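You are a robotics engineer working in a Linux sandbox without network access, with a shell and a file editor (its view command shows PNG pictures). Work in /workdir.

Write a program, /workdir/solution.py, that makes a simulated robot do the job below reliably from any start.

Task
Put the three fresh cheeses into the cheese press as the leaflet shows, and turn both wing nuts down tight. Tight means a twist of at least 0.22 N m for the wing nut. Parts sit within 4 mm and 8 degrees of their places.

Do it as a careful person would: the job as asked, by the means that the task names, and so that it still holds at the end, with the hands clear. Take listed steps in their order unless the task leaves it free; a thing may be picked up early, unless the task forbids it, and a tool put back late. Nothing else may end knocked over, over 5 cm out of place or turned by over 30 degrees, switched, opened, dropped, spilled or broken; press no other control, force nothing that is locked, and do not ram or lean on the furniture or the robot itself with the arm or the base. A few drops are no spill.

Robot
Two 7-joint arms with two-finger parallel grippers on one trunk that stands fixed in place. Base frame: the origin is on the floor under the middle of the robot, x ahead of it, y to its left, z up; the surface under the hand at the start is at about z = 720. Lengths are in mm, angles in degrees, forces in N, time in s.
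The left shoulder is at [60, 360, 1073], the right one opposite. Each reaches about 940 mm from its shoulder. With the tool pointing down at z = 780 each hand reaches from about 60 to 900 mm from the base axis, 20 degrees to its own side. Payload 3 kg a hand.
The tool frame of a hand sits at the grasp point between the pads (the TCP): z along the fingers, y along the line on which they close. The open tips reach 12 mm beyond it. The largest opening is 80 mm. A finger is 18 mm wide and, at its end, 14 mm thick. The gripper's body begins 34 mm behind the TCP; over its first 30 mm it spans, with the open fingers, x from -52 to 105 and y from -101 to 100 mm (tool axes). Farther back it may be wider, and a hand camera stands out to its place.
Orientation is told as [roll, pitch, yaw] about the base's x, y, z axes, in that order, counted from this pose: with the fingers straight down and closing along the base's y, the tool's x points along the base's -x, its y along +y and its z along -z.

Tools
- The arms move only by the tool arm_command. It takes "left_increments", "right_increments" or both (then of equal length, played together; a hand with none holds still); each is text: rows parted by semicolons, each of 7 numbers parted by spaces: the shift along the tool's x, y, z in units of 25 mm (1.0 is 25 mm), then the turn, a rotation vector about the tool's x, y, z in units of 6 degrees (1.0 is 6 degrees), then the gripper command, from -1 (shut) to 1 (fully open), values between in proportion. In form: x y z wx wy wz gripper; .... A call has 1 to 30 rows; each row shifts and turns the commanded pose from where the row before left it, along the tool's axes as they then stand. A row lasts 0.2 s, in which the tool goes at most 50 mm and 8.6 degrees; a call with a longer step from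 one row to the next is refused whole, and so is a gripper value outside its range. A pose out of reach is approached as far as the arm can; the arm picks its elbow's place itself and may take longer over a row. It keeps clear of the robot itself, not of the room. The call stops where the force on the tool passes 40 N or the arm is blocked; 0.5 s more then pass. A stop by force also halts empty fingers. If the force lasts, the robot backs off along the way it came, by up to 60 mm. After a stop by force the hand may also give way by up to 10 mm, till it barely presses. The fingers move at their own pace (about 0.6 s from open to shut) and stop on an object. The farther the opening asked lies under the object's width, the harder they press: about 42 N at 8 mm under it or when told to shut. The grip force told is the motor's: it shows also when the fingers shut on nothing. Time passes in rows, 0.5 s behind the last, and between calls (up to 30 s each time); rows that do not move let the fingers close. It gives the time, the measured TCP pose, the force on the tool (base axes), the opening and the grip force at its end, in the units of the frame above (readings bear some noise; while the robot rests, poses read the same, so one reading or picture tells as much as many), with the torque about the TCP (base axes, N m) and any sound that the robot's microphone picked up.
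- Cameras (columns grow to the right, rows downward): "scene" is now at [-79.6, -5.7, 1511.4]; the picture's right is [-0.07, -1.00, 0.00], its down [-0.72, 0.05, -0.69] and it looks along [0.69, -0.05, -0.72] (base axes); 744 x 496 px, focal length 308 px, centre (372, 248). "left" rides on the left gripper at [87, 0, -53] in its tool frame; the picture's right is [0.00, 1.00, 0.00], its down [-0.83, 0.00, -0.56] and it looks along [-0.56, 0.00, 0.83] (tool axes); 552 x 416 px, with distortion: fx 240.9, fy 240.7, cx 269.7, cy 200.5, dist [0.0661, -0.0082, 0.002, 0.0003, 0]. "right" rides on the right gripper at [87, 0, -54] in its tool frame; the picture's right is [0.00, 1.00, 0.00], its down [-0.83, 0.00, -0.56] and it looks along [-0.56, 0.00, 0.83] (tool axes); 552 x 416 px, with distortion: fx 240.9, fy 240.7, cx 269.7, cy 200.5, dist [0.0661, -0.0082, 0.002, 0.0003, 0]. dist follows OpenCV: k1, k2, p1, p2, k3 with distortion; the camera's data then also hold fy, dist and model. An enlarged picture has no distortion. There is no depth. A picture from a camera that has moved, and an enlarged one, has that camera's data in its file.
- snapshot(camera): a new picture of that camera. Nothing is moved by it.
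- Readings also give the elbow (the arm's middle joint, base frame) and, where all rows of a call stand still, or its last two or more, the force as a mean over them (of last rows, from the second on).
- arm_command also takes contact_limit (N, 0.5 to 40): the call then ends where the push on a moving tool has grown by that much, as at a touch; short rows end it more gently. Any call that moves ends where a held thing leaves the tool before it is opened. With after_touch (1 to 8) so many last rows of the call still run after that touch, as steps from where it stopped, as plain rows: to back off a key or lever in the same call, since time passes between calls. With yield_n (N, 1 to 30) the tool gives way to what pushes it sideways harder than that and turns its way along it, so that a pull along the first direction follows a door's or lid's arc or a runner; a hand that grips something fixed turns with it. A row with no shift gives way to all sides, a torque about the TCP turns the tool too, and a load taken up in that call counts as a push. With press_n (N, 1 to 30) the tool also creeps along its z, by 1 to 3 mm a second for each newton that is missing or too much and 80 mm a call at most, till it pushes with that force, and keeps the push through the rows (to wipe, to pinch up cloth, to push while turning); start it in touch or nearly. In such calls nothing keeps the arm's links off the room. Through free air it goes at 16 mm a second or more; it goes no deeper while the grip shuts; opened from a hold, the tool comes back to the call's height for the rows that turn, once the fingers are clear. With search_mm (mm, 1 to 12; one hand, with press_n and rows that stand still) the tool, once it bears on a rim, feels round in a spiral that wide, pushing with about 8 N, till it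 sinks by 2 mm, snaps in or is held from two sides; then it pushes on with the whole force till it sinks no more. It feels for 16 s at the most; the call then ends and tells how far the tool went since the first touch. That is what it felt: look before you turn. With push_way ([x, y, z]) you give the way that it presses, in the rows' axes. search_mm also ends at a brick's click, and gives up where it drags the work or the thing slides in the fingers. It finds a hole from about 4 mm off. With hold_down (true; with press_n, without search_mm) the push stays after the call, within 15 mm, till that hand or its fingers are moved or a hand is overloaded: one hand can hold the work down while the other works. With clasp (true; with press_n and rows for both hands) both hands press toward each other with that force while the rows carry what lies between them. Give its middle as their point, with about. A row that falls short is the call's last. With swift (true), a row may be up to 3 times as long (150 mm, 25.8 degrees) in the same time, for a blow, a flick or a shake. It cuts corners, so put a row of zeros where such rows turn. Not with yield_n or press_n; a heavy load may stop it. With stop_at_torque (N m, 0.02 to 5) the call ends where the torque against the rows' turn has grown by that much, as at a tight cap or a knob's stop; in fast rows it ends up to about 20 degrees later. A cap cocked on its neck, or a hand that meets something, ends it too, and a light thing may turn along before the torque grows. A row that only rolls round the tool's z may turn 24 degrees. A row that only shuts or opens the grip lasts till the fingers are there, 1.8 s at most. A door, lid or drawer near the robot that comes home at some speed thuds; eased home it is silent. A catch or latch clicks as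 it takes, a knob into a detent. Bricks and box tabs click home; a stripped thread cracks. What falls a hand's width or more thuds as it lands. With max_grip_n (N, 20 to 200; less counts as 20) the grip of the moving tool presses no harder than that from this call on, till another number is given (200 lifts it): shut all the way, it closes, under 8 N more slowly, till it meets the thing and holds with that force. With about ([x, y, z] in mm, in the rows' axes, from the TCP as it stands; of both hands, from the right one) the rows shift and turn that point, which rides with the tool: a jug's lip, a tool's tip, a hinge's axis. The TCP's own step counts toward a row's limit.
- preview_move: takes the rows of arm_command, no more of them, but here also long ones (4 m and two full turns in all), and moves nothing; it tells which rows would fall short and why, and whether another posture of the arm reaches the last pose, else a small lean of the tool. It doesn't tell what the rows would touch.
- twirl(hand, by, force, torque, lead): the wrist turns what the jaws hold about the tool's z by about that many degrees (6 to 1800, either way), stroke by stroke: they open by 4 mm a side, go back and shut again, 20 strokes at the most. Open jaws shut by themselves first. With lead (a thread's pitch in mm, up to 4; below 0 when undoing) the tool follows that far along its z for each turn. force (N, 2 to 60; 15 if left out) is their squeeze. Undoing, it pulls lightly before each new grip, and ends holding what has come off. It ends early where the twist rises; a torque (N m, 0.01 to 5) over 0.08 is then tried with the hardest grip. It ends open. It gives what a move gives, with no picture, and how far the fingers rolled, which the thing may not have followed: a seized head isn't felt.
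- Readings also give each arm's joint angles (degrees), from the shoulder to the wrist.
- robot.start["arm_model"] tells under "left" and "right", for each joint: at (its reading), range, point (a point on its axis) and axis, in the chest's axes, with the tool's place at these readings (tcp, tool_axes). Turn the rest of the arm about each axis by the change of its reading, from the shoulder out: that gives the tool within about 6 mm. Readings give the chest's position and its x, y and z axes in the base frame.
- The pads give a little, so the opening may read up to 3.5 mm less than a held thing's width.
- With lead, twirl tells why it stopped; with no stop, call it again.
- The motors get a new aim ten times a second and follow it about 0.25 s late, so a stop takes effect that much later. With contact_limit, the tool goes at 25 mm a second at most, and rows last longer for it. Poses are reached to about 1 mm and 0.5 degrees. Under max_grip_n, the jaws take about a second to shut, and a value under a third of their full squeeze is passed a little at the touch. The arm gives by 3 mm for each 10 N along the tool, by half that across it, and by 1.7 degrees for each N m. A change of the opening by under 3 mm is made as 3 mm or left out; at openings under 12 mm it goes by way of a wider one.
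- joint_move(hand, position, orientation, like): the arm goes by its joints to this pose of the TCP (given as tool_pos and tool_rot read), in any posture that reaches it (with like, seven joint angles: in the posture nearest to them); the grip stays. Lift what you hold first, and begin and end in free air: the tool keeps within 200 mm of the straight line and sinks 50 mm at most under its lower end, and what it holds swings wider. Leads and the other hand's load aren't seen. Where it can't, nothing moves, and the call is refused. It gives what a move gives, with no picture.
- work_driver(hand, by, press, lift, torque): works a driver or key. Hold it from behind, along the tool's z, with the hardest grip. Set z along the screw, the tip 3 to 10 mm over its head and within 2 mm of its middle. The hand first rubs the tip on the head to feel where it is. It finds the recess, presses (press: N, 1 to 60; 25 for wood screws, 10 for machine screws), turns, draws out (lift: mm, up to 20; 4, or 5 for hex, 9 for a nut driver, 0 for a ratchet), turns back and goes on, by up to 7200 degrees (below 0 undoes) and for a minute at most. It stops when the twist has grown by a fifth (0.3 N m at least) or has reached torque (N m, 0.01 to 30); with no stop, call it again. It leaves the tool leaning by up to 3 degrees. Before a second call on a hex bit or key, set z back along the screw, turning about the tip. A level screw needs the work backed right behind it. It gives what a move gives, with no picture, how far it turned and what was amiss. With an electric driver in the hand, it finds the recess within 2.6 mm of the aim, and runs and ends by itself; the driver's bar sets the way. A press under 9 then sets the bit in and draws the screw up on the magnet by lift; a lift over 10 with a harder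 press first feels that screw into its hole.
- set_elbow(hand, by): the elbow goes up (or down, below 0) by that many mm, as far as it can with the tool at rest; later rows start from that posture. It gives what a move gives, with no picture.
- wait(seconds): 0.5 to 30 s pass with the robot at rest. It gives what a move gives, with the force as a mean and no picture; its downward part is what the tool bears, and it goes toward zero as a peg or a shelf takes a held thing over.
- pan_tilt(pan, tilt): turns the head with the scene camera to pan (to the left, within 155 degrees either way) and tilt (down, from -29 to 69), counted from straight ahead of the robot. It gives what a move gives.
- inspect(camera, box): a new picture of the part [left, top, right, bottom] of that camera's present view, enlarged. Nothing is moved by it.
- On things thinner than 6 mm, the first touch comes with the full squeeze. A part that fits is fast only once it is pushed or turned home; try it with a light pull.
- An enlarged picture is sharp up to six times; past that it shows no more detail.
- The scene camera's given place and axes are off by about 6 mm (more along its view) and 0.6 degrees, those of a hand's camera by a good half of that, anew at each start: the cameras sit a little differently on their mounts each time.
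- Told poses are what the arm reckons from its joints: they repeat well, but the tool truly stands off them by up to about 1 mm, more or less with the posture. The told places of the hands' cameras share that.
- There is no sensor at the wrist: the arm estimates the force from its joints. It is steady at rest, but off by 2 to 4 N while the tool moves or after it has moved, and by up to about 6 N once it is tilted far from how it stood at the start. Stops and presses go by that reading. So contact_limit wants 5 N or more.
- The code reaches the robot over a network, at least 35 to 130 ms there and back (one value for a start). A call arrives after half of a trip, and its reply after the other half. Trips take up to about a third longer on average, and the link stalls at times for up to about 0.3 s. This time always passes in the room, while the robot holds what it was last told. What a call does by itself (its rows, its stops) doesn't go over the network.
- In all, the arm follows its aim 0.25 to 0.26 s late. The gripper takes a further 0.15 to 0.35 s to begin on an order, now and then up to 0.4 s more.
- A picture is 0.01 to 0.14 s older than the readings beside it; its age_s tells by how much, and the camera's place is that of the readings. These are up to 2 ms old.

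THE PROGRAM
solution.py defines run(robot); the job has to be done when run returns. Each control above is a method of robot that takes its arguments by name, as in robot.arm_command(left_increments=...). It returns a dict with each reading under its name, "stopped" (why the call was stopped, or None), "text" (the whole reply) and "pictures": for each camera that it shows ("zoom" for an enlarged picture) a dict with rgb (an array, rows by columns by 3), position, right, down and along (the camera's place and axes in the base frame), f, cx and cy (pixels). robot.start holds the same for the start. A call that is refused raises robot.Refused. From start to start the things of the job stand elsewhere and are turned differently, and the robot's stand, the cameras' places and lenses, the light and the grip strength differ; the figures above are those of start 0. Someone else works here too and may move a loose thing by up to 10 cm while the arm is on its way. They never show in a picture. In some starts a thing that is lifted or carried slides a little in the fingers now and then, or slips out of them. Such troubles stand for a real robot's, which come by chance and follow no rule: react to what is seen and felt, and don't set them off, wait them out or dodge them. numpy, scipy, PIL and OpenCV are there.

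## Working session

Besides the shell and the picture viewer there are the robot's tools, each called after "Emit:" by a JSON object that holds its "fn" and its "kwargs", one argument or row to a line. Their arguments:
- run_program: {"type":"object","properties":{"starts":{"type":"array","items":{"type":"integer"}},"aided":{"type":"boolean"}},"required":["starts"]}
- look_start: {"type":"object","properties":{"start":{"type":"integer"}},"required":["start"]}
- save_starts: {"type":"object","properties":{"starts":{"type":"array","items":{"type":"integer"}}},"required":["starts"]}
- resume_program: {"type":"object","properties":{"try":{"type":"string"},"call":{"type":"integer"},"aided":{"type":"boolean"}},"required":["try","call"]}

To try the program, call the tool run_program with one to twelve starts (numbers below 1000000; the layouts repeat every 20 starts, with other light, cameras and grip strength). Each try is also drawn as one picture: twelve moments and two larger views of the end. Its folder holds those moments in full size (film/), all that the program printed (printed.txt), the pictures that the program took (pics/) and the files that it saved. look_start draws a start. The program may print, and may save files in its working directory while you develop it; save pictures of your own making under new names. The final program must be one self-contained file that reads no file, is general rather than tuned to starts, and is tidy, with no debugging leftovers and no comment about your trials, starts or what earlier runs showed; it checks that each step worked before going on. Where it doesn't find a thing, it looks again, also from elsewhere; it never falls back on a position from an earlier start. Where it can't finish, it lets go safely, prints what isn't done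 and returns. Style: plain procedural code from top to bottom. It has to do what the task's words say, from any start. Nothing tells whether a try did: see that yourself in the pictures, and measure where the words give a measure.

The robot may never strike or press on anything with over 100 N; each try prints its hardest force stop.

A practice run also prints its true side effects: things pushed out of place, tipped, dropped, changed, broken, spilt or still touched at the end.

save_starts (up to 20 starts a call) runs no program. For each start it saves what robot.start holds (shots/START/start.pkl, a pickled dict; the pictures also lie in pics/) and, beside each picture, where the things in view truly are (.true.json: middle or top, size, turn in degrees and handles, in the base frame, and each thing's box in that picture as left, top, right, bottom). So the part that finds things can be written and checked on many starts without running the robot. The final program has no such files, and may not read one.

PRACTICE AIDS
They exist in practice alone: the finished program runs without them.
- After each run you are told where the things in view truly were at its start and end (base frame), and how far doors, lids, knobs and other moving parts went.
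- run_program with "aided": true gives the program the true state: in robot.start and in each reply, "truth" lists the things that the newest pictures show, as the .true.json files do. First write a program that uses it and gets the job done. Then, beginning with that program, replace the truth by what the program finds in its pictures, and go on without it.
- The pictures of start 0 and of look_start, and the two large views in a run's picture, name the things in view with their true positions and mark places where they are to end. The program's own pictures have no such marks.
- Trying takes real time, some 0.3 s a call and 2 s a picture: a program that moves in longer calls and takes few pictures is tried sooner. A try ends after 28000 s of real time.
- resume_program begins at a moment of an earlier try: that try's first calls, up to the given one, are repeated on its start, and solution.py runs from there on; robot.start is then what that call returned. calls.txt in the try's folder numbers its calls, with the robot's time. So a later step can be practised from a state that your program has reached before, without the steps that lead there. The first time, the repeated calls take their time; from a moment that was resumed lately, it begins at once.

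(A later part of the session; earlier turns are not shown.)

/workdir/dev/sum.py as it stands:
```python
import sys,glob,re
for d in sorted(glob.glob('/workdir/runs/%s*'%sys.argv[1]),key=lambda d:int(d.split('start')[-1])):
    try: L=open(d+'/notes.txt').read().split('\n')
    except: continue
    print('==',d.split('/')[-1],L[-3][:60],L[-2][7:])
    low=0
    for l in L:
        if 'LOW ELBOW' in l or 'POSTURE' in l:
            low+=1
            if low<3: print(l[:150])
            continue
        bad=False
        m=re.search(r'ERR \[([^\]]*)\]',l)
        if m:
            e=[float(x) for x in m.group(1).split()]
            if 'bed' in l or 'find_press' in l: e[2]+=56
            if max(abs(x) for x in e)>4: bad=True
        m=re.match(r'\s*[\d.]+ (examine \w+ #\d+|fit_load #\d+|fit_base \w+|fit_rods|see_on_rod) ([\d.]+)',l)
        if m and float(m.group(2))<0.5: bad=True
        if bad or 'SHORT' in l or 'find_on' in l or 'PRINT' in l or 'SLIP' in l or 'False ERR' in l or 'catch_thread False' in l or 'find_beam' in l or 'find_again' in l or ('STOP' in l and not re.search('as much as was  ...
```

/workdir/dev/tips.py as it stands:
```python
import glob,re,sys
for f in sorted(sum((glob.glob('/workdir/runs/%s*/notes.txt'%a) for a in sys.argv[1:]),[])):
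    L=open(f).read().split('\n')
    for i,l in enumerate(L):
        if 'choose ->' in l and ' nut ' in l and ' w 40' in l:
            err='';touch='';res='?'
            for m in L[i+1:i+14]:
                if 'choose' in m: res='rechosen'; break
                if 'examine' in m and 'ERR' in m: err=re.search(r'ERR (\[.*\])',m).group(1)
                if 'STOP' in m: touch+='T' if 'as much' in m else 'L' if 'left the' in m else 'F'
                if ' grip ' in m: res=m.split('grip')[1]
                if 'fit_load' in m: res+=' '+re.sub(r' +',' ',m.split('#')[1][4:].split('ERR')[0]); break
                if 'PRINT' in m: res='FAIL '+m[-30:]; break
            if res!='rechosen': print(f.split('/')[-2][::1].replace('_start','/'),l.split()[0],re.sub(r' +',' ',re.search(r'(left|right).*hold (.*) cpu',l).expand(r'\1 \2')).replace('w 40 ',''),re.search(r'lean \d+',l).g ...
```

```bash
cd /workdir; python3 dev/sum.py 051 | cut -c1-210; python3 dev/tips.py 051
```

```text
== 051_start120 1462.3 cpu 199 calls 945 pics 196 real 2052
 419.4 examine cheese #69 0.49 d [-0.4 -1.8  0.1] [-8.  -1.  -0.3] ERR [-0.9  0.5 -1. ] tilt 18.0/18
 614.7   SLIP right beam rows 5 from [576. -94. 734.] at [576. -94. 759.] to [576. -94. 759.] F 0.0 
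 614.7 PRINT put the beam on: the beam has slipped out of the right hand
 662.5 find_beam 0.52 ERR [-0.2 -0.4 -1.8] tilt 0.8/0
 667.8   POSTURE left [-132.   52.  116.  147.  -48.   71.   16.] [430.3, 501.3, 1017.9]
 668.6   POSTURE left [-132.   52.  117.  146.  -47.   72.   16.] [430.6, 501.1, 1020.9]
 746.0   SLIP right nut rows 30 from [ 675. -478.  764.] at [ 630. -375.  773.] to [586. -85. 748.] F 20.1 
 746.0 PRINT start the right nut: the nut has slipped out of the right hand
 757.2 find_again nut missing []
 844.7   SLIP left nut rows 5 from [580.  -9. 735.] at [580.  -9. 751.] to [580.  -9. 760.] F 17.5 
 844.7 PRINT start the right nut: the nut has slipped out of the left hand
 857.9 find_again nut missing []
 895.5 fit_load #136 0.34 d [0. 0. 0.] [-0. -0. -0.] ERR [-0.7  0.3  0.4] tilt 0.7/0
 899.8 fit_load #137 0.45 d [0. 0. 0.] [ 0. -0.  0.] ERR [-0.1  0.7  0.2] tilt 0.1/1
1157.1   SLIP left nut rows 5 from [580.  21. 736.] at [580.  20. 746.] to [580.  21. 761.] F 0.1 
1157.1 PRINT start the left nut: the nut has slipped out of the left hand
1169.5 find_again nut missing []
1265.2   SLIP left nut rows 5 from [580.  -9. 735.] at [579.  -9. 749.] to [580.  -9. 760.] F 0.0 
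1265.2 PRINT start the left nut: the nut has slipped out of the left hand
1278.0 find_again nut missing []
1353.3 fit_load #184 0.53 d [ 6.6 -3.9 17.2] [-50.8 -79.3 -43.2] ERR [14.6 -7.3  6.8] tilt 176.6/87
1365.0 PRINT start the left nut: the right hand does not get to its place
1366.9 fit_load #185 0.41 d [0. 0. 0.] [ 0. -0.  0.] ERR [10.8  6.8  3.4] tilt 179.4/102
1440.3   SLIP right nut rows 5 from [575. -14. 734.] at [575. -14. 748.] to [575. -14. 759.] F 25.0 
1440.3 fit_load #194 0.55 d [10.1  5.1  9.6] [ 35.3 -71.4   0.3] ERR [16.3 -4.1  7.3] tilt 169.0/29
1445.9 fit_load #195 0.57 d [ 4.   3.5 -1.6] [-18.7  -6.6  17.6] ERR [ 13.5 -15.1 -10.8] tilt 131.4/26
1445.9 PRINT start the left nut: the nut has shifted in the fingers
1445.9 PRINT start the left nut: the right hand finds no place for what it holds
1445.9 PRINT start the left nut: the right hand finds no place for what it holds
1445.9 PRINT start the left nut: the right hand finds no place for what it holds
1445.9 PRINT start the left nut: the right hand finds no place for what it holds
1445.9 PRINT start the left nut: the right hand finds no place for what it holds
1445.9 PRINT start the left nut: the right hand finds no place for what it holds
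1462.3 PRINT Not done: start the left nut, tighten the nuts
== 051_start121 1598.5 cpu 163 calls 940 pics 184 real 2464
 574.0 examine nut #99 0.47 d [0.8 0.3 0. ] [ 0.1  0.2 -0.9] ERR [-0.3 -0.4  1. ] tilt 84.5/90
 597.4 PRINT start the right nut: the fingers meet something on their way to the nut
 614.4 find_again nut missing []
 696.2   POSTURE left [-139.   44.  121.  148.  -41.   66.   12.] [428.6, 500.0, 1020.2]
 697.0   POSTURE left [-139.   44.  121.  148.  -41.   66.   12.] [428.8, 499.7, 1020.1]
 711.7 PRINT start the right nut: a nut is not where it was
 724.1 find_again nut missing []
 905.5 examine nut #127 0.46 d [0.5 0.1 0. ] [ 0.1  0.1 -0.6] ERR [-0.1 -0.2  1.3] tilt 83.3/90
 922.0 PRINT start the left nut: a nut is not where it was
 938.4 find_again nut missing []
 959.7 PRINT start the left nut: a nut is not where it was
 976.1 find_again nut missing []
 995.9 PRINT start the left nut: a nut is not where it was
1030.0 find_again nut missing []
1055.6 PRINT start the left nut: a nut is not where it was
1071.3 find_again nut missing []
1092.5 examine nut #156 0.45 d [ 0.5 -0.4  0. ] [ 0.2  0.1 -0.4] ERR [-0.5 -0.3  1.2] tilt 83.5/90
1162.2   STOP arm_command stopped in row 1 (left hand): the force on the tool passed its limit at 40 N (the readings are from after the 
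1167.2 PRINT start the left nut: the fingers have missed the nut
1184.6 find_again nut missing []
1598.5 PRINT The press is filled and both nuts are tight.
== 051_start122 1934.7 cpu 610 calls 1033 pics 263 real 2803
 339.5   SLIP right cheese rows 5 from [ 723. -363.  769.] at [ 723. -363.  794.] to [ 723. -363.  794.] F 0.0 
 339.5 PRINT put the left cheese in: the cheese has slipped out of the right hand
 350.3 find_again cheese missing []
 412.9   SLIP right cheese rows 32 from [ 797. -290.  793.] at [ 787. -289.  852.] to [769. -74. 864.] F 0.1 
 412.9 PRINT put the middle cheese in: the cheese has slipped out of the right hand
 424.7 find_again cheese missing []
 694.1 PRINT start the right nut: the fingers have missed the nut
 710.0 find_again nut missing []
 743.1   SLIP right nut rows 5 from [ 826. -465.  745.] at [ 826. -464.  755.] to [ 826. -465.  770.] F 0.0 
 743.1 PRINT start the right nut: the nut has slipped out of the right hand
 807.9 survey missing ['nut']
 836.8 find_on_press nut ['ERR [-0.6 -0.9 -3.7] tilt 91.0/90']
 860.0 find_on_press nut ['ERR [-0.6 -0.9 -3.7] tilt 91.0/90']
 860.0 find_again nut missing ['nut']
 860.0 PRINT start the right nut: a nut is not in sight
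 893.8   POSTURE left [-144.   39.  125.  149.  -36.   61.    7.] [427.5, 498.8, 1017.5]
 896.1   POSTURE left [-144.   40.  126.  149.  -36.   62.    7.] [427.6, 498.7, 1020.0]
 977.1 survey missing ['nut']
1006.2 find_on_press nut ['ERR [-0.6 -0.9 -3.7] tilt 91.0/90']
1029.1 find_on_press nut ['ERR [-0.6 -0.9 -3.7] tilt 91.0/90']
1029.1 find_again nut missing ['nut']
1029.1 PRINT start the right nut: a nut is not in sight
1119.0 survey missing ['nut']
1143.2 find_on_press nut ['ERR [-0.6 -0.9 -3.7] tilt 91.0/90']
1165.3 find_on_press nut ['ERR [-0.6 -0.9 -3.7] tilt 91.0/90']
1165.3 find_again nut missing ['nut']
1165.3 PRINT start the right nut: a nut is not in sight
1257.3 survey missing ['nut']
1282.9 find_on_press nut ['ERR [-0.6 -0.9 -3.7] tilt 91.0/90']
1303.9 find_on_press nut ['ERR [-0.6 -0.9 -3.7] tilt 91.0/90']
1303.9 find_again nut missing ['nut']
1303.9 PRINT start the right nut: a nut is not in sight
1416.0 survey missing ['nut']
1443.2 find_on_press nut ['ERR [-0.6 -0.9 -3.7] tilt 91.0/90']
1465.2 find_on_press nut ['ERR [-0.6 -0.9 -3.7] tilt 91.0/90']
1465.2 find_again nut missing ['nut']
1465.2 PRINT start the right nut: a nut is not in sight
1557.6 survey missing ['nut']
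1583.5 find_on_press nut ['ERR [-0.6 -0.9 -3.7] tilt 91.0/90']
1605.5 find_on_press nut ['ERR [-0.6 -0.9 -3.7] tilt 91.0/90']
1605.5 find_again nut missing ['nut']
1605.5 PRINT start the right nut: a nut is not in sight
1698.8 survey missing ['nut']
1723.2 find_on_press nut ['ERR [-0.6 -0.9 -3.7] tilt 91.0/90']
1743.2 find_on_press nut ['ERR [-0.6 -0.9 -3.7] tilt 91.0/90']
1743.2 find_again nut missing ['nut']
1743.2 PRINT start the right nut: a nut is not in sight
1854.6 survey missing ['nut']
1880.1 find_on_press nut ['ERR [-0.6 -0.9 -3.7] tilt 91.0/90']
1902.4 find_on_press nut ['ERR [-0.6 -0.9 -3.7] tilt 91.0/90']
1902.4 find_again nut missing ['nut']
1902.4 PRINT start the right nut: a nut is not in sight
1934.7 PRINT Not done: start the right nut, start the left nut, tighten the nuts
== 051_start123 1312.2 cpu 109 calls 764 pics 141 real 1896
 685.9   POSTURE right [ 92.  60. -57. 106.  42.  49.  79.] [555.4, 6.0, 804.8]
 691.0   POSTURE right [ 122.   29. -143.  150.   21.   55.  -37.] [431.7, -498.7, 1022.4]
 842.8   STOP arm_command stopped in row 1 (right hand): it sank and bears again, or is held from two sides; the commanded pose is now t
1312.2 PRINT The press is filled and both nuts are tight.
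== 051_start124 1245.7 cpu 102 calls 739 pics 139 real 1810
 678.6   SLIP right nut rows 5 from [ 781. -361.  748.] at [ 781. -361.  752.] to [ 781. -361.  773.] F 27.4 
 678.6 fit_load #108 0.61 d [ 0.1 -4.1 19.6] [84.6 19.7  9.8] ERR [1.2 0.  7.6] tilt 170.5/30
 688.5 fit_load #109 0.45 d [0. 0. 0.] [0. 0. 0.] ERR [ 4.1 -4.8  3.9] tilt 119.9/31
 943.4   STOP arm_command stopped in row 1 (left hand): it sank and bears again, or is held from two sides; the commanded pose is now th
1245.7 PRINT The press is filled and both nuts are tight.
== 051_start125 1306.7 cpu 101 calls 755 pics 140 real 1868
 670.6   POSTURE left [-133.   50.  117.  147.  -47.   70.   15.] [431.9, 500.3, 1018.6]
 672.3   POSTURE left [-133.   50.  118.  147.  -47.   70.   15.] [430.7, 500.6, 1020.2]
1015.6   STOP arm_command stopped in row 1 (left hand): it sank and bears again, or is held from two sides; the commanded pose is now th
1306.7 PRINT The press is filled and both nuts are tight.
== 051_start126 1334.8 cpu 104 calls 786 pics 142 real 1969
 707.1 fit_rods 0.00 d [0. 0. 0.] [ 0. -0.  0.]
 839.5   POSTURE right [ 98.  81. -59. 110.  -6. -11. -86.] [582.7, 86.7, 754.0]
 841.2   POSTURE right [ 98.  82. -58. 110.  -6. -12. -86.] [580.5, 86.3, 745.1]
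 916.0   STOP arm_command stopped in row 1 (left hand): it sank and bears again, or is held from two sides; the commanded pose is now th
1334.8 PRINT The press is filled and both nuts are tight.
== 051_start127 1391.7 cpu 119 calls 805 pics 149 real 2077
 767.6   STOP arm_command stopped in row 1 (right hand): it sank and bears again, or is held from two sides; the commanded pose is now t
1391.7 PRINT The press is filled and both nuts are tight.
== 051_start128 1446.8 cpu 143 calls 892 pics 169 real 2161
 631.3   SLIP right nut rows 43 from [ 698. -377.  780.] at [585.  -2. 759.] to [584.  -3. 751.] F 20.1 
 631.3 PRINT start the right nut: the nut has slipped out of the right hand
 644.1 find_again nut missing []
 679.5   SLIP right nut rows 43 from [581. -24. 760.] at [581. -23. 760.] to [582.  97. 748.] F 0.2 
 679.5 PRINT start the right nut: the nut has slipped out of the right hand
 694.0 find_again nut missing []
 754.2   POSTURE left [-138.   45.  121.  148.  -42.   67.   12.] [428.5, 498.9, 1021.6]
 755.0   POSTURE left [-138.   45.  121.  148.  -42.   66.   12.] [428.5, 498.8, 1021.6]
 945.3 PRINT start the left nut: the fingers have missed the nut
 957.2 find_again nut missing []
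1045.9   SLIP left nut rows 46 from [584. -83. 760.] at [635.  92. 792.] to [776. 107. 911.] F 18.3 
1045.9 PRINT start the left nut: the nut has slipped out of the left hand
1060.7 find_again nut missing []
1070.3 examine nut #143 0.46 d [  8.4   7.  -11.4] [ -25.  -176.8    2.1] ERR [-52.7 -46.4   0.2] tilt 1.0/0
1075.3 PRINT start the left nut: a nut is not where it was
1114.3 find_again nut missing []
1446.8 PRINT The press is filled and both nuts are tight.
== 051_start129 1522.7 cpu 147 calls 932 pics 175 real 2293
 156.4   SLIP left mould rows 38 from [709. 364. 806.] at [698. 297. 833.] to [ 745. -131.  822.] F 0.1 
 156.4 PRINT put the right mould in: the mould has slipped out of the left hand
 169.9 find_again mould missing []
 200.9 fit_base bed 0.49 d [-2.4  0.5 -0. ] [0. 0. 0.] ERR [ -0.6   0.9 -56. ] tilt 0.0/0
 321.4   SLIP right cheese rows 26 from [ 730. -335.  794.] at [ 673. -316.  788.] to [ 743. -129.  864.] F 0.0 
 321.4 PRINT put the right cheese in: the cheese has slipped out of the right hand
 331.4 find_again cheese missing []
 577.1   SLIP left follower rows 42 from [857. 176. 786.] at [680. 176. 794.] to [751. -52. 863.] F 0.0 
 577.1 PRINT put the middle follower in: the follower has slipped out of the left hand
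 591.8 find_again follower missing []
 835.6   POSTURE left [-136.   46.  120.  147.  -43.   67.   13.] [430.4, 499.9, 1021.2]
 836.4   POSTURE left [-136.   46.  120.  147.  -43.   67.   13.] [430.3, 500.4, 1021.2]
1024.4 PRINT start the left nut: the fingers have missed the nut
1039.3 find_again nut missing []
1137.8   SLIP left nut rows 51 from [569.   2. 760.] at [667.  74. 857.] to [756.  73. 913.] F 0.0 1.0]] head pan, tilt: [-0.3, 44.0] heard: thud stopped in row 15 (left hand): the held thin
1137.8 PRINT start the left nut: the nut has slipped out of the left hand
1150.0 find_again nut missing []
1522.7 PRINT The press is filled and both nuts are tight.
== 051_start132 1349.8 cpu 114 calls 823 pics 147 real 2031
 258.3   POSTURE left [-139.   44.  122.  148.  -40.   66.   12.] [428.4, 497.6, 1023.6]
 260.6   POSTURE left [-139.   44.  122.  148.  -40.   66.   12.] [429.2, 498.0, 1023.6]
 454.7 PRINT put the left follower in: a follower is not where it was
 464.3 find_again follower missing []
 897.6   STOP arm_command stopped in row 1 (left hand): the force on the tool passed its limit at 40 N (the readings are from after the 
 902.5 PRINT start the left nut: the fingers have missed the nut
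 914.4 find_again nut missing []
1041.4   STOP arm_command stopped in row 1 (left hand): it sank and bears again, or is held from two sides; the commanded pose is now th
1349.8 PRINT The press is filled and both nuts are tight.
== 051_start139 1105.6 cpu 95 calls 686 pics 129 real 1524
1105.6 PRINT The press is filled and both nuts are tight.
051/120 719.6 right [-0. 8. 11.] 55 sw -24,-2 roll 59 lean 79 [ 0.3  0.3 -0.1]   40.7 24.8 0.84 d [ 0.3 -0.3 -0. ] [ 0.9 -0.8 -0.9] 
051/120 823.4 left [-2. 6. 11.] 67 sw -0,-23 roll 80 lean 90 [-2.  -0.1 -0.1] TL FAIL s slipped out of the left hand
051/120 1043.2 right [0. 5. 6.] 115 sw -7,4 roll 20 lean 123 [-0.2  0.7 -0.1]   40.7 24.7 0.84 d [ 0.4 -0.1 0.1] [ 0.5 -0.2 -0.1] 
051/120 1097.4 left [0. 4. 4.] 115 sw -4,-6 roll 51 lean 122 [-1.   0.6 -0.3]   40.9 25.0 0.86 d [ 1.4 -1.3 -0.5] [4.3 1.7 0.7] 
051/120 1132.8 left [ 2. 6. 14.] 67 sw -11,-20 roll 48 lean 90 [-0.9  0.8 -0.1] TL FAIL s slipped out of the left hand
051/120 1244.5 left [-2. 6. 11.] 67 sw -0,-22 roll 81 lean 89 [-2.2 -0.8  0.1] L FAIL s slipped out of the left hand
051/120 1289.5 right [-0. 6. 8.] 115 sw 3,-6 roll -45 lean 122 [-0.3  0.5 -0.4]   40.9 25.1 0.84 d [ 1. 0.3 -0.5] [0.3 3.9 0.6] 
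051/120 1329.7 right [ 2. 6. 11.] 67 sw -0,-22 roll -80 lean 89 [-2.   0.1  0. ]   39.1 24.8 0.53 d [ 6.6 -3.9 17.2] [-50.8 -79.3 -43.2] 
051/120 1416.3 right [ 2. 6. 11.] 67 sw 11,-20 roll -51 lean 90 [-1.2 -0.9 -0.1] L  39.3 24.4 0.55 d [10.1 5.1 9.6] [ 35.3 -71.4 0.3] 
051/121 625.5 right [ 1. 6. 20.] 78 sw 11,5 roll 119 lean 85 [0.2 1.5 0.8] T  40.6 30.6 0.83 d [-1.2 1.9 1.4] [-3.9 3.9 -2.2] 
051/121 916.0 right [-0. 5. 12.] 90 sw -2,-6 roll -65 lean 84 [-0.7  0.1  1.2]  FAIL nut: a nut is not where it was
051/121 949.9 right [-0. 5. 14.] 90 sw -2,-7 roll -63 lean 83 [-0.7  0.   1.2]  FAIL nut: a nut is not where it was
051/121 987.2 right [ 0. 5. 16.] 90 sw -1,-7 roll -63 lean 83 [-2.2 -0.3  1.3]  FAIL nut: a nut is not where it was
051/121 1049.6 right [-0. 3. 14.] 90 sw -1,-6 roll -64 lean 84 [-0.8  0.2  1.2]  FAIL nut: a nut is not where it was
051/121 1082.6 right [-0. 6. 14.] 90 sw -2,-7 roll -63 lean 83 [-0.5 -0.3  1.2]   40.5 31.1 0.81 d [ 0. -0.6 -0.2] [ 2.2 6. -0.4] 
051/121 1140.8 left [ 2. 6. 11.] 67 sw -12,-18 roll 43 lean 88 [-0.7  0.6  0.2] F FAIL he fingers have missed the nut
051/121 1193.6 left [ 2. 6. 11.] 67 sw -12,-18 roll 41 lean 88 [ 0.8 -0.5  0.2] T  39.4 30.4 0.81 d [-0.4 0.4 0.4] [-0.1 -0.9 -1.1] 
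051/122 668.4 right [-1. 3. 21.] 90 sw 0,0 roll -151 lean 90 [ 0.9  0.4 -0.1] TL FAIL he fingers have missed the nut
051/122 721.3 right [ 2. 6. 11.] 67 sw -12,-20 roll -68 lean 91 [ 0.1  0.5 -0.1] L FAIL  slipped out of the right hand
051/123 727.9 right [ 2. 6. 11.] 67 sw 13,-19 roll -47 lean 90 [ 0.1  0.1 -0.1] T  39.4 32.9 0.86 d [-0.1 -0.3 0.2] [-0.4 -0.4 0.2] 
051/123 958.0 right [-0. 10. 13.] 67 sw -5,-22 roll -58 lean 90 [0.9 0.  0. ]   40.6 33.2 0.83 d [-0.2 -0. 0.4] [-0.8 -0.6 -0.5] 
051/124 652.1 right [ 3. 8. 10.] 67 sw 23,7 roll 62 lean 91 [ 0.1  0.6 -0.1] L  37.2 26.5 0.61 d [ 0.1 -4.1 19.6] [84.6 19.7 9.8] 
051/124 837.3 right [-0. 9. 14.] 55 sw -3,35 roll -25 lean 90 [-0.5 -0.2 -0. ]   40.8 27.9 0.78 d [-0.1 -0.1 -0.2] [-1.1 0.4 -0.3] 
051/125 599.2 right [ 2. 6. 11.] 67 sw 8,21 roll 118 lean 90 [ 1.4 -0.  -0.1] T  39.5 24.4 0.84 d [-0.6 0.8 0.4] [-0. -0.1 0.8] 
051/125 888.2 left [-2. 6. 11.] 67 sw -2,-24 roll 76 lean 91 [-1.4 -0.2 -0.2] T  39.5 23.7 0.83 d [ 1.1 -0.3 -0.1] [-1.2 0.5 -0.6] 
051/126 618.7 left [-2. 6. 11.] 67 sw -0,-23 roll 75 lean 90 [-0.2 -0.6 -0.1]   39.6 24.9 0.85 d [0.4 0. 0.4] [-0.9 -0.2 1.1] 
051/126 802.5 right [-1. 4. 21.] 90 sw 0,0 roll 23 lean 90 [ 0.  -1.3 -0.1] T  39.5 24.9 0.85 d [ 0.6 0.8 -0.4] [-0.5 -0.3 0.5] 
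051/127 661.4 left [ 2. 6. 11.] 67 sw -0,-23 roll 75 lean 90 [-1.4  0.6 -0.2]   39.8 31.9 0.84 d [ 1.7 -0.5 -0.2] [ 2.2 0.1 -1.9] 
051/127 872.2 right [-0. 5. 6.] 115 sw 1,8 roll -57 lean 123 [-1.  -0.1 -0.4]   40.7 32.1 0.84 d [-1. -0.2 -0.3] [-4. -4.6 -0. ] 
051/127 930.1 left [-2. 6. 11.] 67 sw -12,-20 roll 47 lean 90 [-0.4  1.5 -0.1]   39.3 31.9 0.81 d [ 1.1 -1.2 -0.4] [-1.3 0. -3.6] 
051/128 653.4 right [ 2. 5. 14.] 67 sw -4,-21 roll -88 lean 88 [-0.5 -0.3  0.4] T  39.4 25.0 0.83 d [-1. 0. 0.5] [-0.5 -0.9 0.2] 
051/128 703.8 right [ 0. 0. 18.] 0 sw 1,-0 roll -71 lean 1 [-0.3 -0.2  0.2]   40.7 24.8 0.85 d [-0.4 -0.6 0.6] [-0.8 0. -0.6] 
051/128 920.5 right [ 2. 6. 11.] 67 sw 15,-19 roll -12 lean 92 [ 1.1 -0.2 -0. ] T FAIL he fingers have missed the nut
051/128 966.5 right [ 0. 0. 18.] 0 sw -0,-0 roll 77 lean 0 [-1.1  1.8  0.1]   40.7 25.0 0.83 d [1. 0.3 1. ] [ 0.9 -0.6 0.8] 
051/128 1126.2 left [-0. 2. 17.] 0 sw -1,0 roll 61 lean 1 [0.8 0.8 0.2]   40.7 24.8 0.84 d [-0.6 0.9 0.9] [ 2.1 -0.5 -0. ] 
051/129 685.6 right [-2. 6. 11.] 67 sw -15,-18 roll -82 lean 90 [ 1.3 -0.8 -0. ]   39.5 32.3 0.80 d [-0.6 0.5 0.4] [-0.4 0.1 1.3] 
051/129 729.4 right [ 0. 10. 15.] 115 sw 3,-5 roll -49 lean 121 [ 1.   0.8 -0.3] T  40.5 32.5 0.79 d [ 0.5 -0.3 -0.1] [-0.5 -0.3 -0.6] 
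051/129 770.0 right [ 2. 6. 11.] 67 sw 11,-20 roll -50 lean 90 [ 1.5  0.8 -0. ] T  39.3 32.1 0.86 d [-0.7 -0.4 0.4] [-0.2 -0.6 0.1] 
051/129 994.8 right [-1. 12. 14.] 55 sw -36,-4 roll 45 lean 91 [ 1.  -0.5 -0. ] T FAIL he fingers have missed the nut
051/129 1049.0 right [-1. 12. 14.] 55 sw -34,13 roll 17 lean 91 [ 0.9 -0.2 -0. ] T  40.1 32.5 0.79 d [0.6 0.3 0. ] [-1.2 -2.7 -0.2] 
051/129 1172.4 right [-0. 7. 25.] 0 sw -1,-0 roll -76 lean 1 [ 1.3 -0.1  0.1] T  40.5 33.3 0.84 d [-0. 0.1 0.7] [ 1.1 -0.2 0.5] 
051/132 596.4 right [-0. 11. 11.] 67 sw -17,-13 roll -100 lean 89 [-0.8  0.2  0.2]   40.5 29.1 0.80 d [0.2 0.6 0.3] [-0.8 -0.1 1.8] 
051/132 875.9 left [-2. 6. 11.] 67 sw -1,-23 roll 77 lean 90 [-1.1 -0.2 -0.1] F FAIL he fingers have missed the nut
051/132 922.6 left [-2. 6. 11.] 67 sw 0,-23 roll 77 lean 90 [-0.8  0.  -0.1]   39.8 29.1 0.81 d [ 0.2 0. -0.1] [-2.4 0.5 1.1] 
051/139 579.1 right [ 2. 8. 12.] 67 sw 7,-22 roll -41 lean 90 [-0.2 -0.3 -0.1]   39.5 37.9 0.82 d [ 0.4 -0.1 0.1] [ 0.9 -0.2 0.1] 
051/139 771.6 right [-2. 6. 11.] 67 sw -9,-22 roll -83 lean 91 [-0.6 -0.4 -0.1] T  39.1 37.7 0.83 d [ 0.4 -0.2 -0. ] [-0.7 0.3 0.4] 
```

```bash
cd /workdir; grep -v -E "stroke|real|SAVE|joint_move|none cpu" runs/051_start120/notes.txt | awk '$1>800 && $1<860 || $1>1120 && $1<1160 || $1>1235' | cut -c1-190 | head -70;  grep -v -E "stroke|real|SAVE|joint_move|none cpu" runs/051_start122/notes.txt | awk '$1>650 && $1<750' | cut -c1-190
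```

```text
 809.3 examine nut #127 0.76 d [-0.1 -3.4  1. ] [18.7  0.5 -0.5] ERR [-0.5 -0.   0. ] tilt 89.6/90
 823.4 choose ->('board', 0) left nut at [593.  -9. 729.] lean 90 hold [-2.  6. 11.] 67 w 40 sw -0,-23 roll 80 cpu 112
 830.1 examine nut #129 0.73 d [-0.9 -0.3 -0. ] [ 0.3 -0.2  0.7] ERR [-1.4 -0.5 -0. ] tilt 89.7/90
 831.5 examine nut #130 0.68 d [-0.6  0.2 -0.1] [-0.2  0.1 -0.9] ERR [-2.  -0.1 -0.1] tilt 89.6/90
 840.6   STOP arm_command stopped in row 9 (left hand): the force on the tool changed by as much as was asked; the commanded pose now li
 840.6 reach_for [ 0.1  0.5 -0.4] F [-0.7, 0.9, 1.2]
 843.6 grip 39.3 25.1
 844.7   STOP arm_command stopped in row 4 (left hand): the held thing left the tool; the commanded pose is now the measured one
 844.7   SLIP left nut rows 5 from [580.  -9. 735.] at [580.  -9. 751.] to [580.  -9. 760.] F 17.5 
 844.7 PRINT start the right nut: the nut has slipped out of the left hand
 857.9 find_again nut missing []
1121.6 fit_load #157 0.84 d [0.3 0.4 0.4] [ 0.3 -0.7  0.1] ERR [ 0.2  0.3 -0.6] tilt 90.3/91
1121.6 line_up sw 9,20 roll 49
1132.8 examine nut #158 0.77 d [2.4 2.  1. ] [-15.4   9.3  -0.5] ERR [0.5 0.2 0. ] tilt 89.6/90
1132.8 choose ->('board', 0) left nut at [594.  13. 729.] lean 90 hold [ 2.  6. 14.] 67 w 40 sw -11,-20 roll 48 cpu 150
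1143.5 examine nut #160 0.74 d [-1.8  0.7 -0. ] [-0.3  0.1  0.1] ERR [-1.4  0.9 -0. ] tilt 89.7/90
1145.0 examine nut #161 0.75 d [ 0.5 -0.1 -0. ] [-0.4  0.1  0.2] ERR [-0.9  0.8 -0.1] tilt 89.8/90
1153.3   STOP arm_command stopped in row 7 (left hand): the force on the tool changed by as much as was asked; the commanded pose now li
1153.3 reach_for [-0.4 -0.7 -0.1] F [-0.6, 1.5, 0.4]
1156.2 grip 39.3 24.7
1157.1   STOP arm_command stopped in row 3 (left hand): the held thing left the tool; the commanded pose is now the measured one
1157.1   SLIP left nut rows 5 from [580.  21. 736.] at [580.  20. 746.] to [580.  21. 761.] F 0.1 
1157.1 PRINT start the left nut: the nut has slipped out of the left hand
1244.5 choose ->('board', 0) left nut at [592.  -9. 729.] lean 89 hold [-2.  6. 11.] 67 w 40 sw -0,-22 roll 81 cpu 166
1251.2 examine nut #171 0.69 d [-1.2 -0.3  0. ] [ 0.3 -0.4  0.5] ERR [-1.5 -1.1  0.2] tilt 88.9/90
1252.7 examine nut #172 0.70 d [-0.7  0.2 -0. ] [-0.3 -0.2 -0.7] ERR [-2.2 -0.8  0.1] tilt 89.1/90
1261.0 reach_for [ 0.7  0.  -0.6] F [-1.6, 2.5, 4.7]
1264.2 grip 39.3 25.1
1265.2   STOP arm_command stopped in row 4 (left hand): the held thing left the tool; the commanded pose is now the measured one
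1265.2   SLIP left nut rows 5 from [580.  -9. 735.] at [579.  -9. 749.] to [580.  -9. 760.] F 0.0 
1265.2 PRINT start the left nut: the nut has slipped out of the left hand
1278.0 find_again nut missing []
1289.5 examine nut #174 0.68 d [ 0.6 -0.1  2.1] [ 0.6 -0.9  1.4] ERR [-0.2  0.5 -0.4] tilt 121.8/122
1289.5 choose ->('board', 90) right nut at [595. -23. 733.] lean 122 hold [-0.  6.  8.] 115 w 40 sw 3,-6 roll -45 cpu 175
1298.5 examine nut #176 0.67 d [-0.1 -0.4  0. ] [ 0.1 -0.1 -0.3] ERR [-0.4  0.1 -0.4] tilt 122.0/122
1300.0 examine nut #177 0.69 d [0.2 0.2 0. ] [-0.  -0.2 -1.7] ERR [-0.3  0.5 -0.4] tilt 122.1/122
1308.2 reach_for [ 0.5  0.2 -1.2] F [-1.9, 1.0, 3.1]
1311.2 grip 40.9 25.1
1312.8 fit_load #178 0.84 d [ 1.   0.3 -0.5] [0.3 3.9 0.6] ERR [0.1 0.6 0.3] tilt 118.9/120
1316.6 fit_load #179 0.85 d [-0.2 -0.1  0.5] [ 0.8 -0.6  0.3] ERR [ 0.1  0.5 -0.2] tilt 90.7/91
1316.6 line_up sw -3,23 roll -79
1329.7 examine nut #180 0.67 d [0.2 2.5 0.9] [-19.7   0.9  -1.1] ERR [-0.2  0.1  0.1] tilt 89.2/90
1329.7 choose ->('board', 0) right nut at [593.  -3. 729.] lean 89 hold [ 2.  6. 11.] 67 w 40 sw -0,-22 roll -80 cpu 181
1339.1 examine nut #182 0.79 d [-1.7 -0.2  0. ] [ 0.1 -0.2 -0.2] ERR [-1.8 -0.1  0.1] tilt 89.3/90
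1340.6 examine nut #183 0.78 d [-0.2  0.2 -0. ] [ 0.2 -0.2 -0. ] ERR [-2.   0.1  0. ] tilt 89.5/90
1348.7 reach_for [ 0.2  0.4 -0.5] F [-1.7, 0.2, 6.0]
1351.8 grip 39.1 24.8
1353.3 fit_load #184 0.53 d [ 6.6 -3.9 17.2] [-50.8 -79.3 -43.2] ERR [14.6 -7.3  6.8] tilt 176.6/87
1365.0 PRINT start the left nut: the right hand does not get to its place
1366.9 fit_load #185 0.41 d [0. 0. 0.] [ 0. -0.  0.] ERR [10.8  6.8  3.4] tilt 179.4/102
1366.9 line_up sw 25,-2 roll 0
1382.1   POSTURE right [-138.   44.  121.  148.  -41.   66.   11.] [430.3, -500.7, 1019.3]
1382.9   POSTURE right [-138.   44.  121.  148.  -41.   66.   11.] [430.2, -500.8, 1020.3]
1406.6 find_bed_again d [ 0.8 -0.6 -0. ] [ 0.  -0.  -0.5] ERR [ -0.6   0.  -56. ] tilt 0.0/0 beyond -9
1416.3 examine nut #190 0.70 d [ -0.3  -1.8 -12. ] [-34.9  83.    7.4] ERR [-0.7 -0.5 -0. ] tilt 90.1/90
1416.3 choose ->('board', 0) right nut at [585.  -7. 729.] lean 90 hold [ 2.  6. 11.] 67 w 40 sw 11,-20 roll -51 cpu 194
1426.5 examine nut #192 0.78 d [-1.2 -0.3 -0.1] [-0.5  0.1 -0.2] ERR [-1.9 -0.8 -0.1] tilt 89.7/90
1427.9 examine nut #193 0.80 d [ 0.7 -0.1 -0.1] [-0.3  0.1 -0.2] ERR [-1.2 -0.9 -0.1] tilt 89.5/90
1436.3 reach_for [-0.1 -0.1 -0.3] F [-0.9, -0.4, 6.5]
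1439.2 grip 39.3 24.4
1440.3   STOP arm_command stopped in row 4 (right hand): the held thing left the tool; the commanded pose is now the measured one
1440.3   SLIP right nut rows 5 from [575. -14. 734.] at [575. -14. 748.] to [575. -14. 759.] F 25.0 
1440.3 fit_load #194 0.55 d [10.1  5.1  9.6] [ 35.3 -71.4   0.3] ERR [16.3 -4.1  7.3] tilt 169.0/29
1445.9 fit_load #195 0.57 d [ 4.   3.5 -1.6] [-18.7  -6.6  17.6] ERR [ 13.5 -15.1 -10.8] tilt 131.4/26
1445.9 PRINT start the left nut: the nut has shifted in the fingers
1445.9 PRINT start the left nut: the right hand finds no place for what it holds
1445.9 PRINT start the left nut: the right hand finds no place for what it holds
1445.9 PRINT start the left nut: the right hand finds no place for what it holds
1445.9 PRINT start the left nut: the right hand finds no place for what it holds
1445.9 PRINT start the left nut: the right hand finds no place for what it holds
 650.1 line_up sw 0,0 roll 28
 654.3 fit_load #103 0.82 d [ 0.  -0.1  0.3] [ 0.2  0.2 -0.1] ERR [-0.1 -0.6 -0.6] tilt 0.3/1
 658.9 sits_right True ERR [-0.3 -1.1  0. ] tilt 0.0/0
 668.4 examine nut #106 0.74 d [-1.6  3.   3.6] [ -7.8 -21.   -0. ] ERR [ 1.  -0.2 -0. ] tilt 89.8/90
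 668.4 choose ->('board', 0) right nut at [ 817. -404.  739.] lean 90 hold [-1.  3. 21.] 90 w 40 sw 0,0 roll -151 cpu 88
 677.6 examine nut #108 0.80 d [ 0.2  0.4 -0. ] [ 0.  -0.1  0.6] ERR [ 1.1  0.2 -0. ] tilt 89.8/90
 679.1 examine nut #109 0.78 d [-0.1  0.2 -0. ] [ 0.  -0.   0.3] ERR [ 0.9  0.4 -0.1] tilt 89.7/90
 687.9   STOP arm_command stopped in row 8 (right hand): the force on the tool changed by as much as was asked; the commanded pose now l
 687.9 reach_for [ 0.3 -0.1  0.2] F [-0.1, -1.0, 0.6]
 689.0   STOP arm_command stopped in row 1 (right hand): the held thing left the tool; the commanded pose is now the measured one
 694.1 PRINT start the right nut: the fingers have missed the nut
 710.0 find_again nut missing []
 721.3 examine nut #111 0.66 d [2.7 2.7 3.8] [-17.1   9.6   0. ] ERR [ 1.  -0.3 -0.1] tilt 90.7/90
 721.3 choose ->('board', 0) right nut at [ 837. -471.  739.] lean 91 hold [ 2.  6. 11.] 67 w 40 sw -12,-20 roll -68 cpu 94
 729.2 examine nut #113 0.81 d [-1.3  0.9 -0.1] [ 0.3  0.1 -0.1] ERR [-0.3  0.6 -0.1] tilt 90.5/90
 730.7 examine nut #114 0.86 d [ 0.4 -0.2 -0. ] [ 0.1  0.  -0.4] ERR [ 0.1  0.5 -0.1] tilt 90.4/90
 739.1 reach_for [-0.  -0.2  0.1] F [-0.8, -0.6, 3.5]
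 742.2 grip 39.0 33.2
 743.1   STOP arm_command stopped in row 3 (right hand): the held thing left the tool; the commanded pose is now the measured one
 743.1   SLIP right nut rows 5 from [ 826. -465.  745.] at [ 826. -464.  755.] to [ 826. -465.  770.] F 0.0 
 743.1 PRINT start the right nut: the nut has slipped out of the right hand
```

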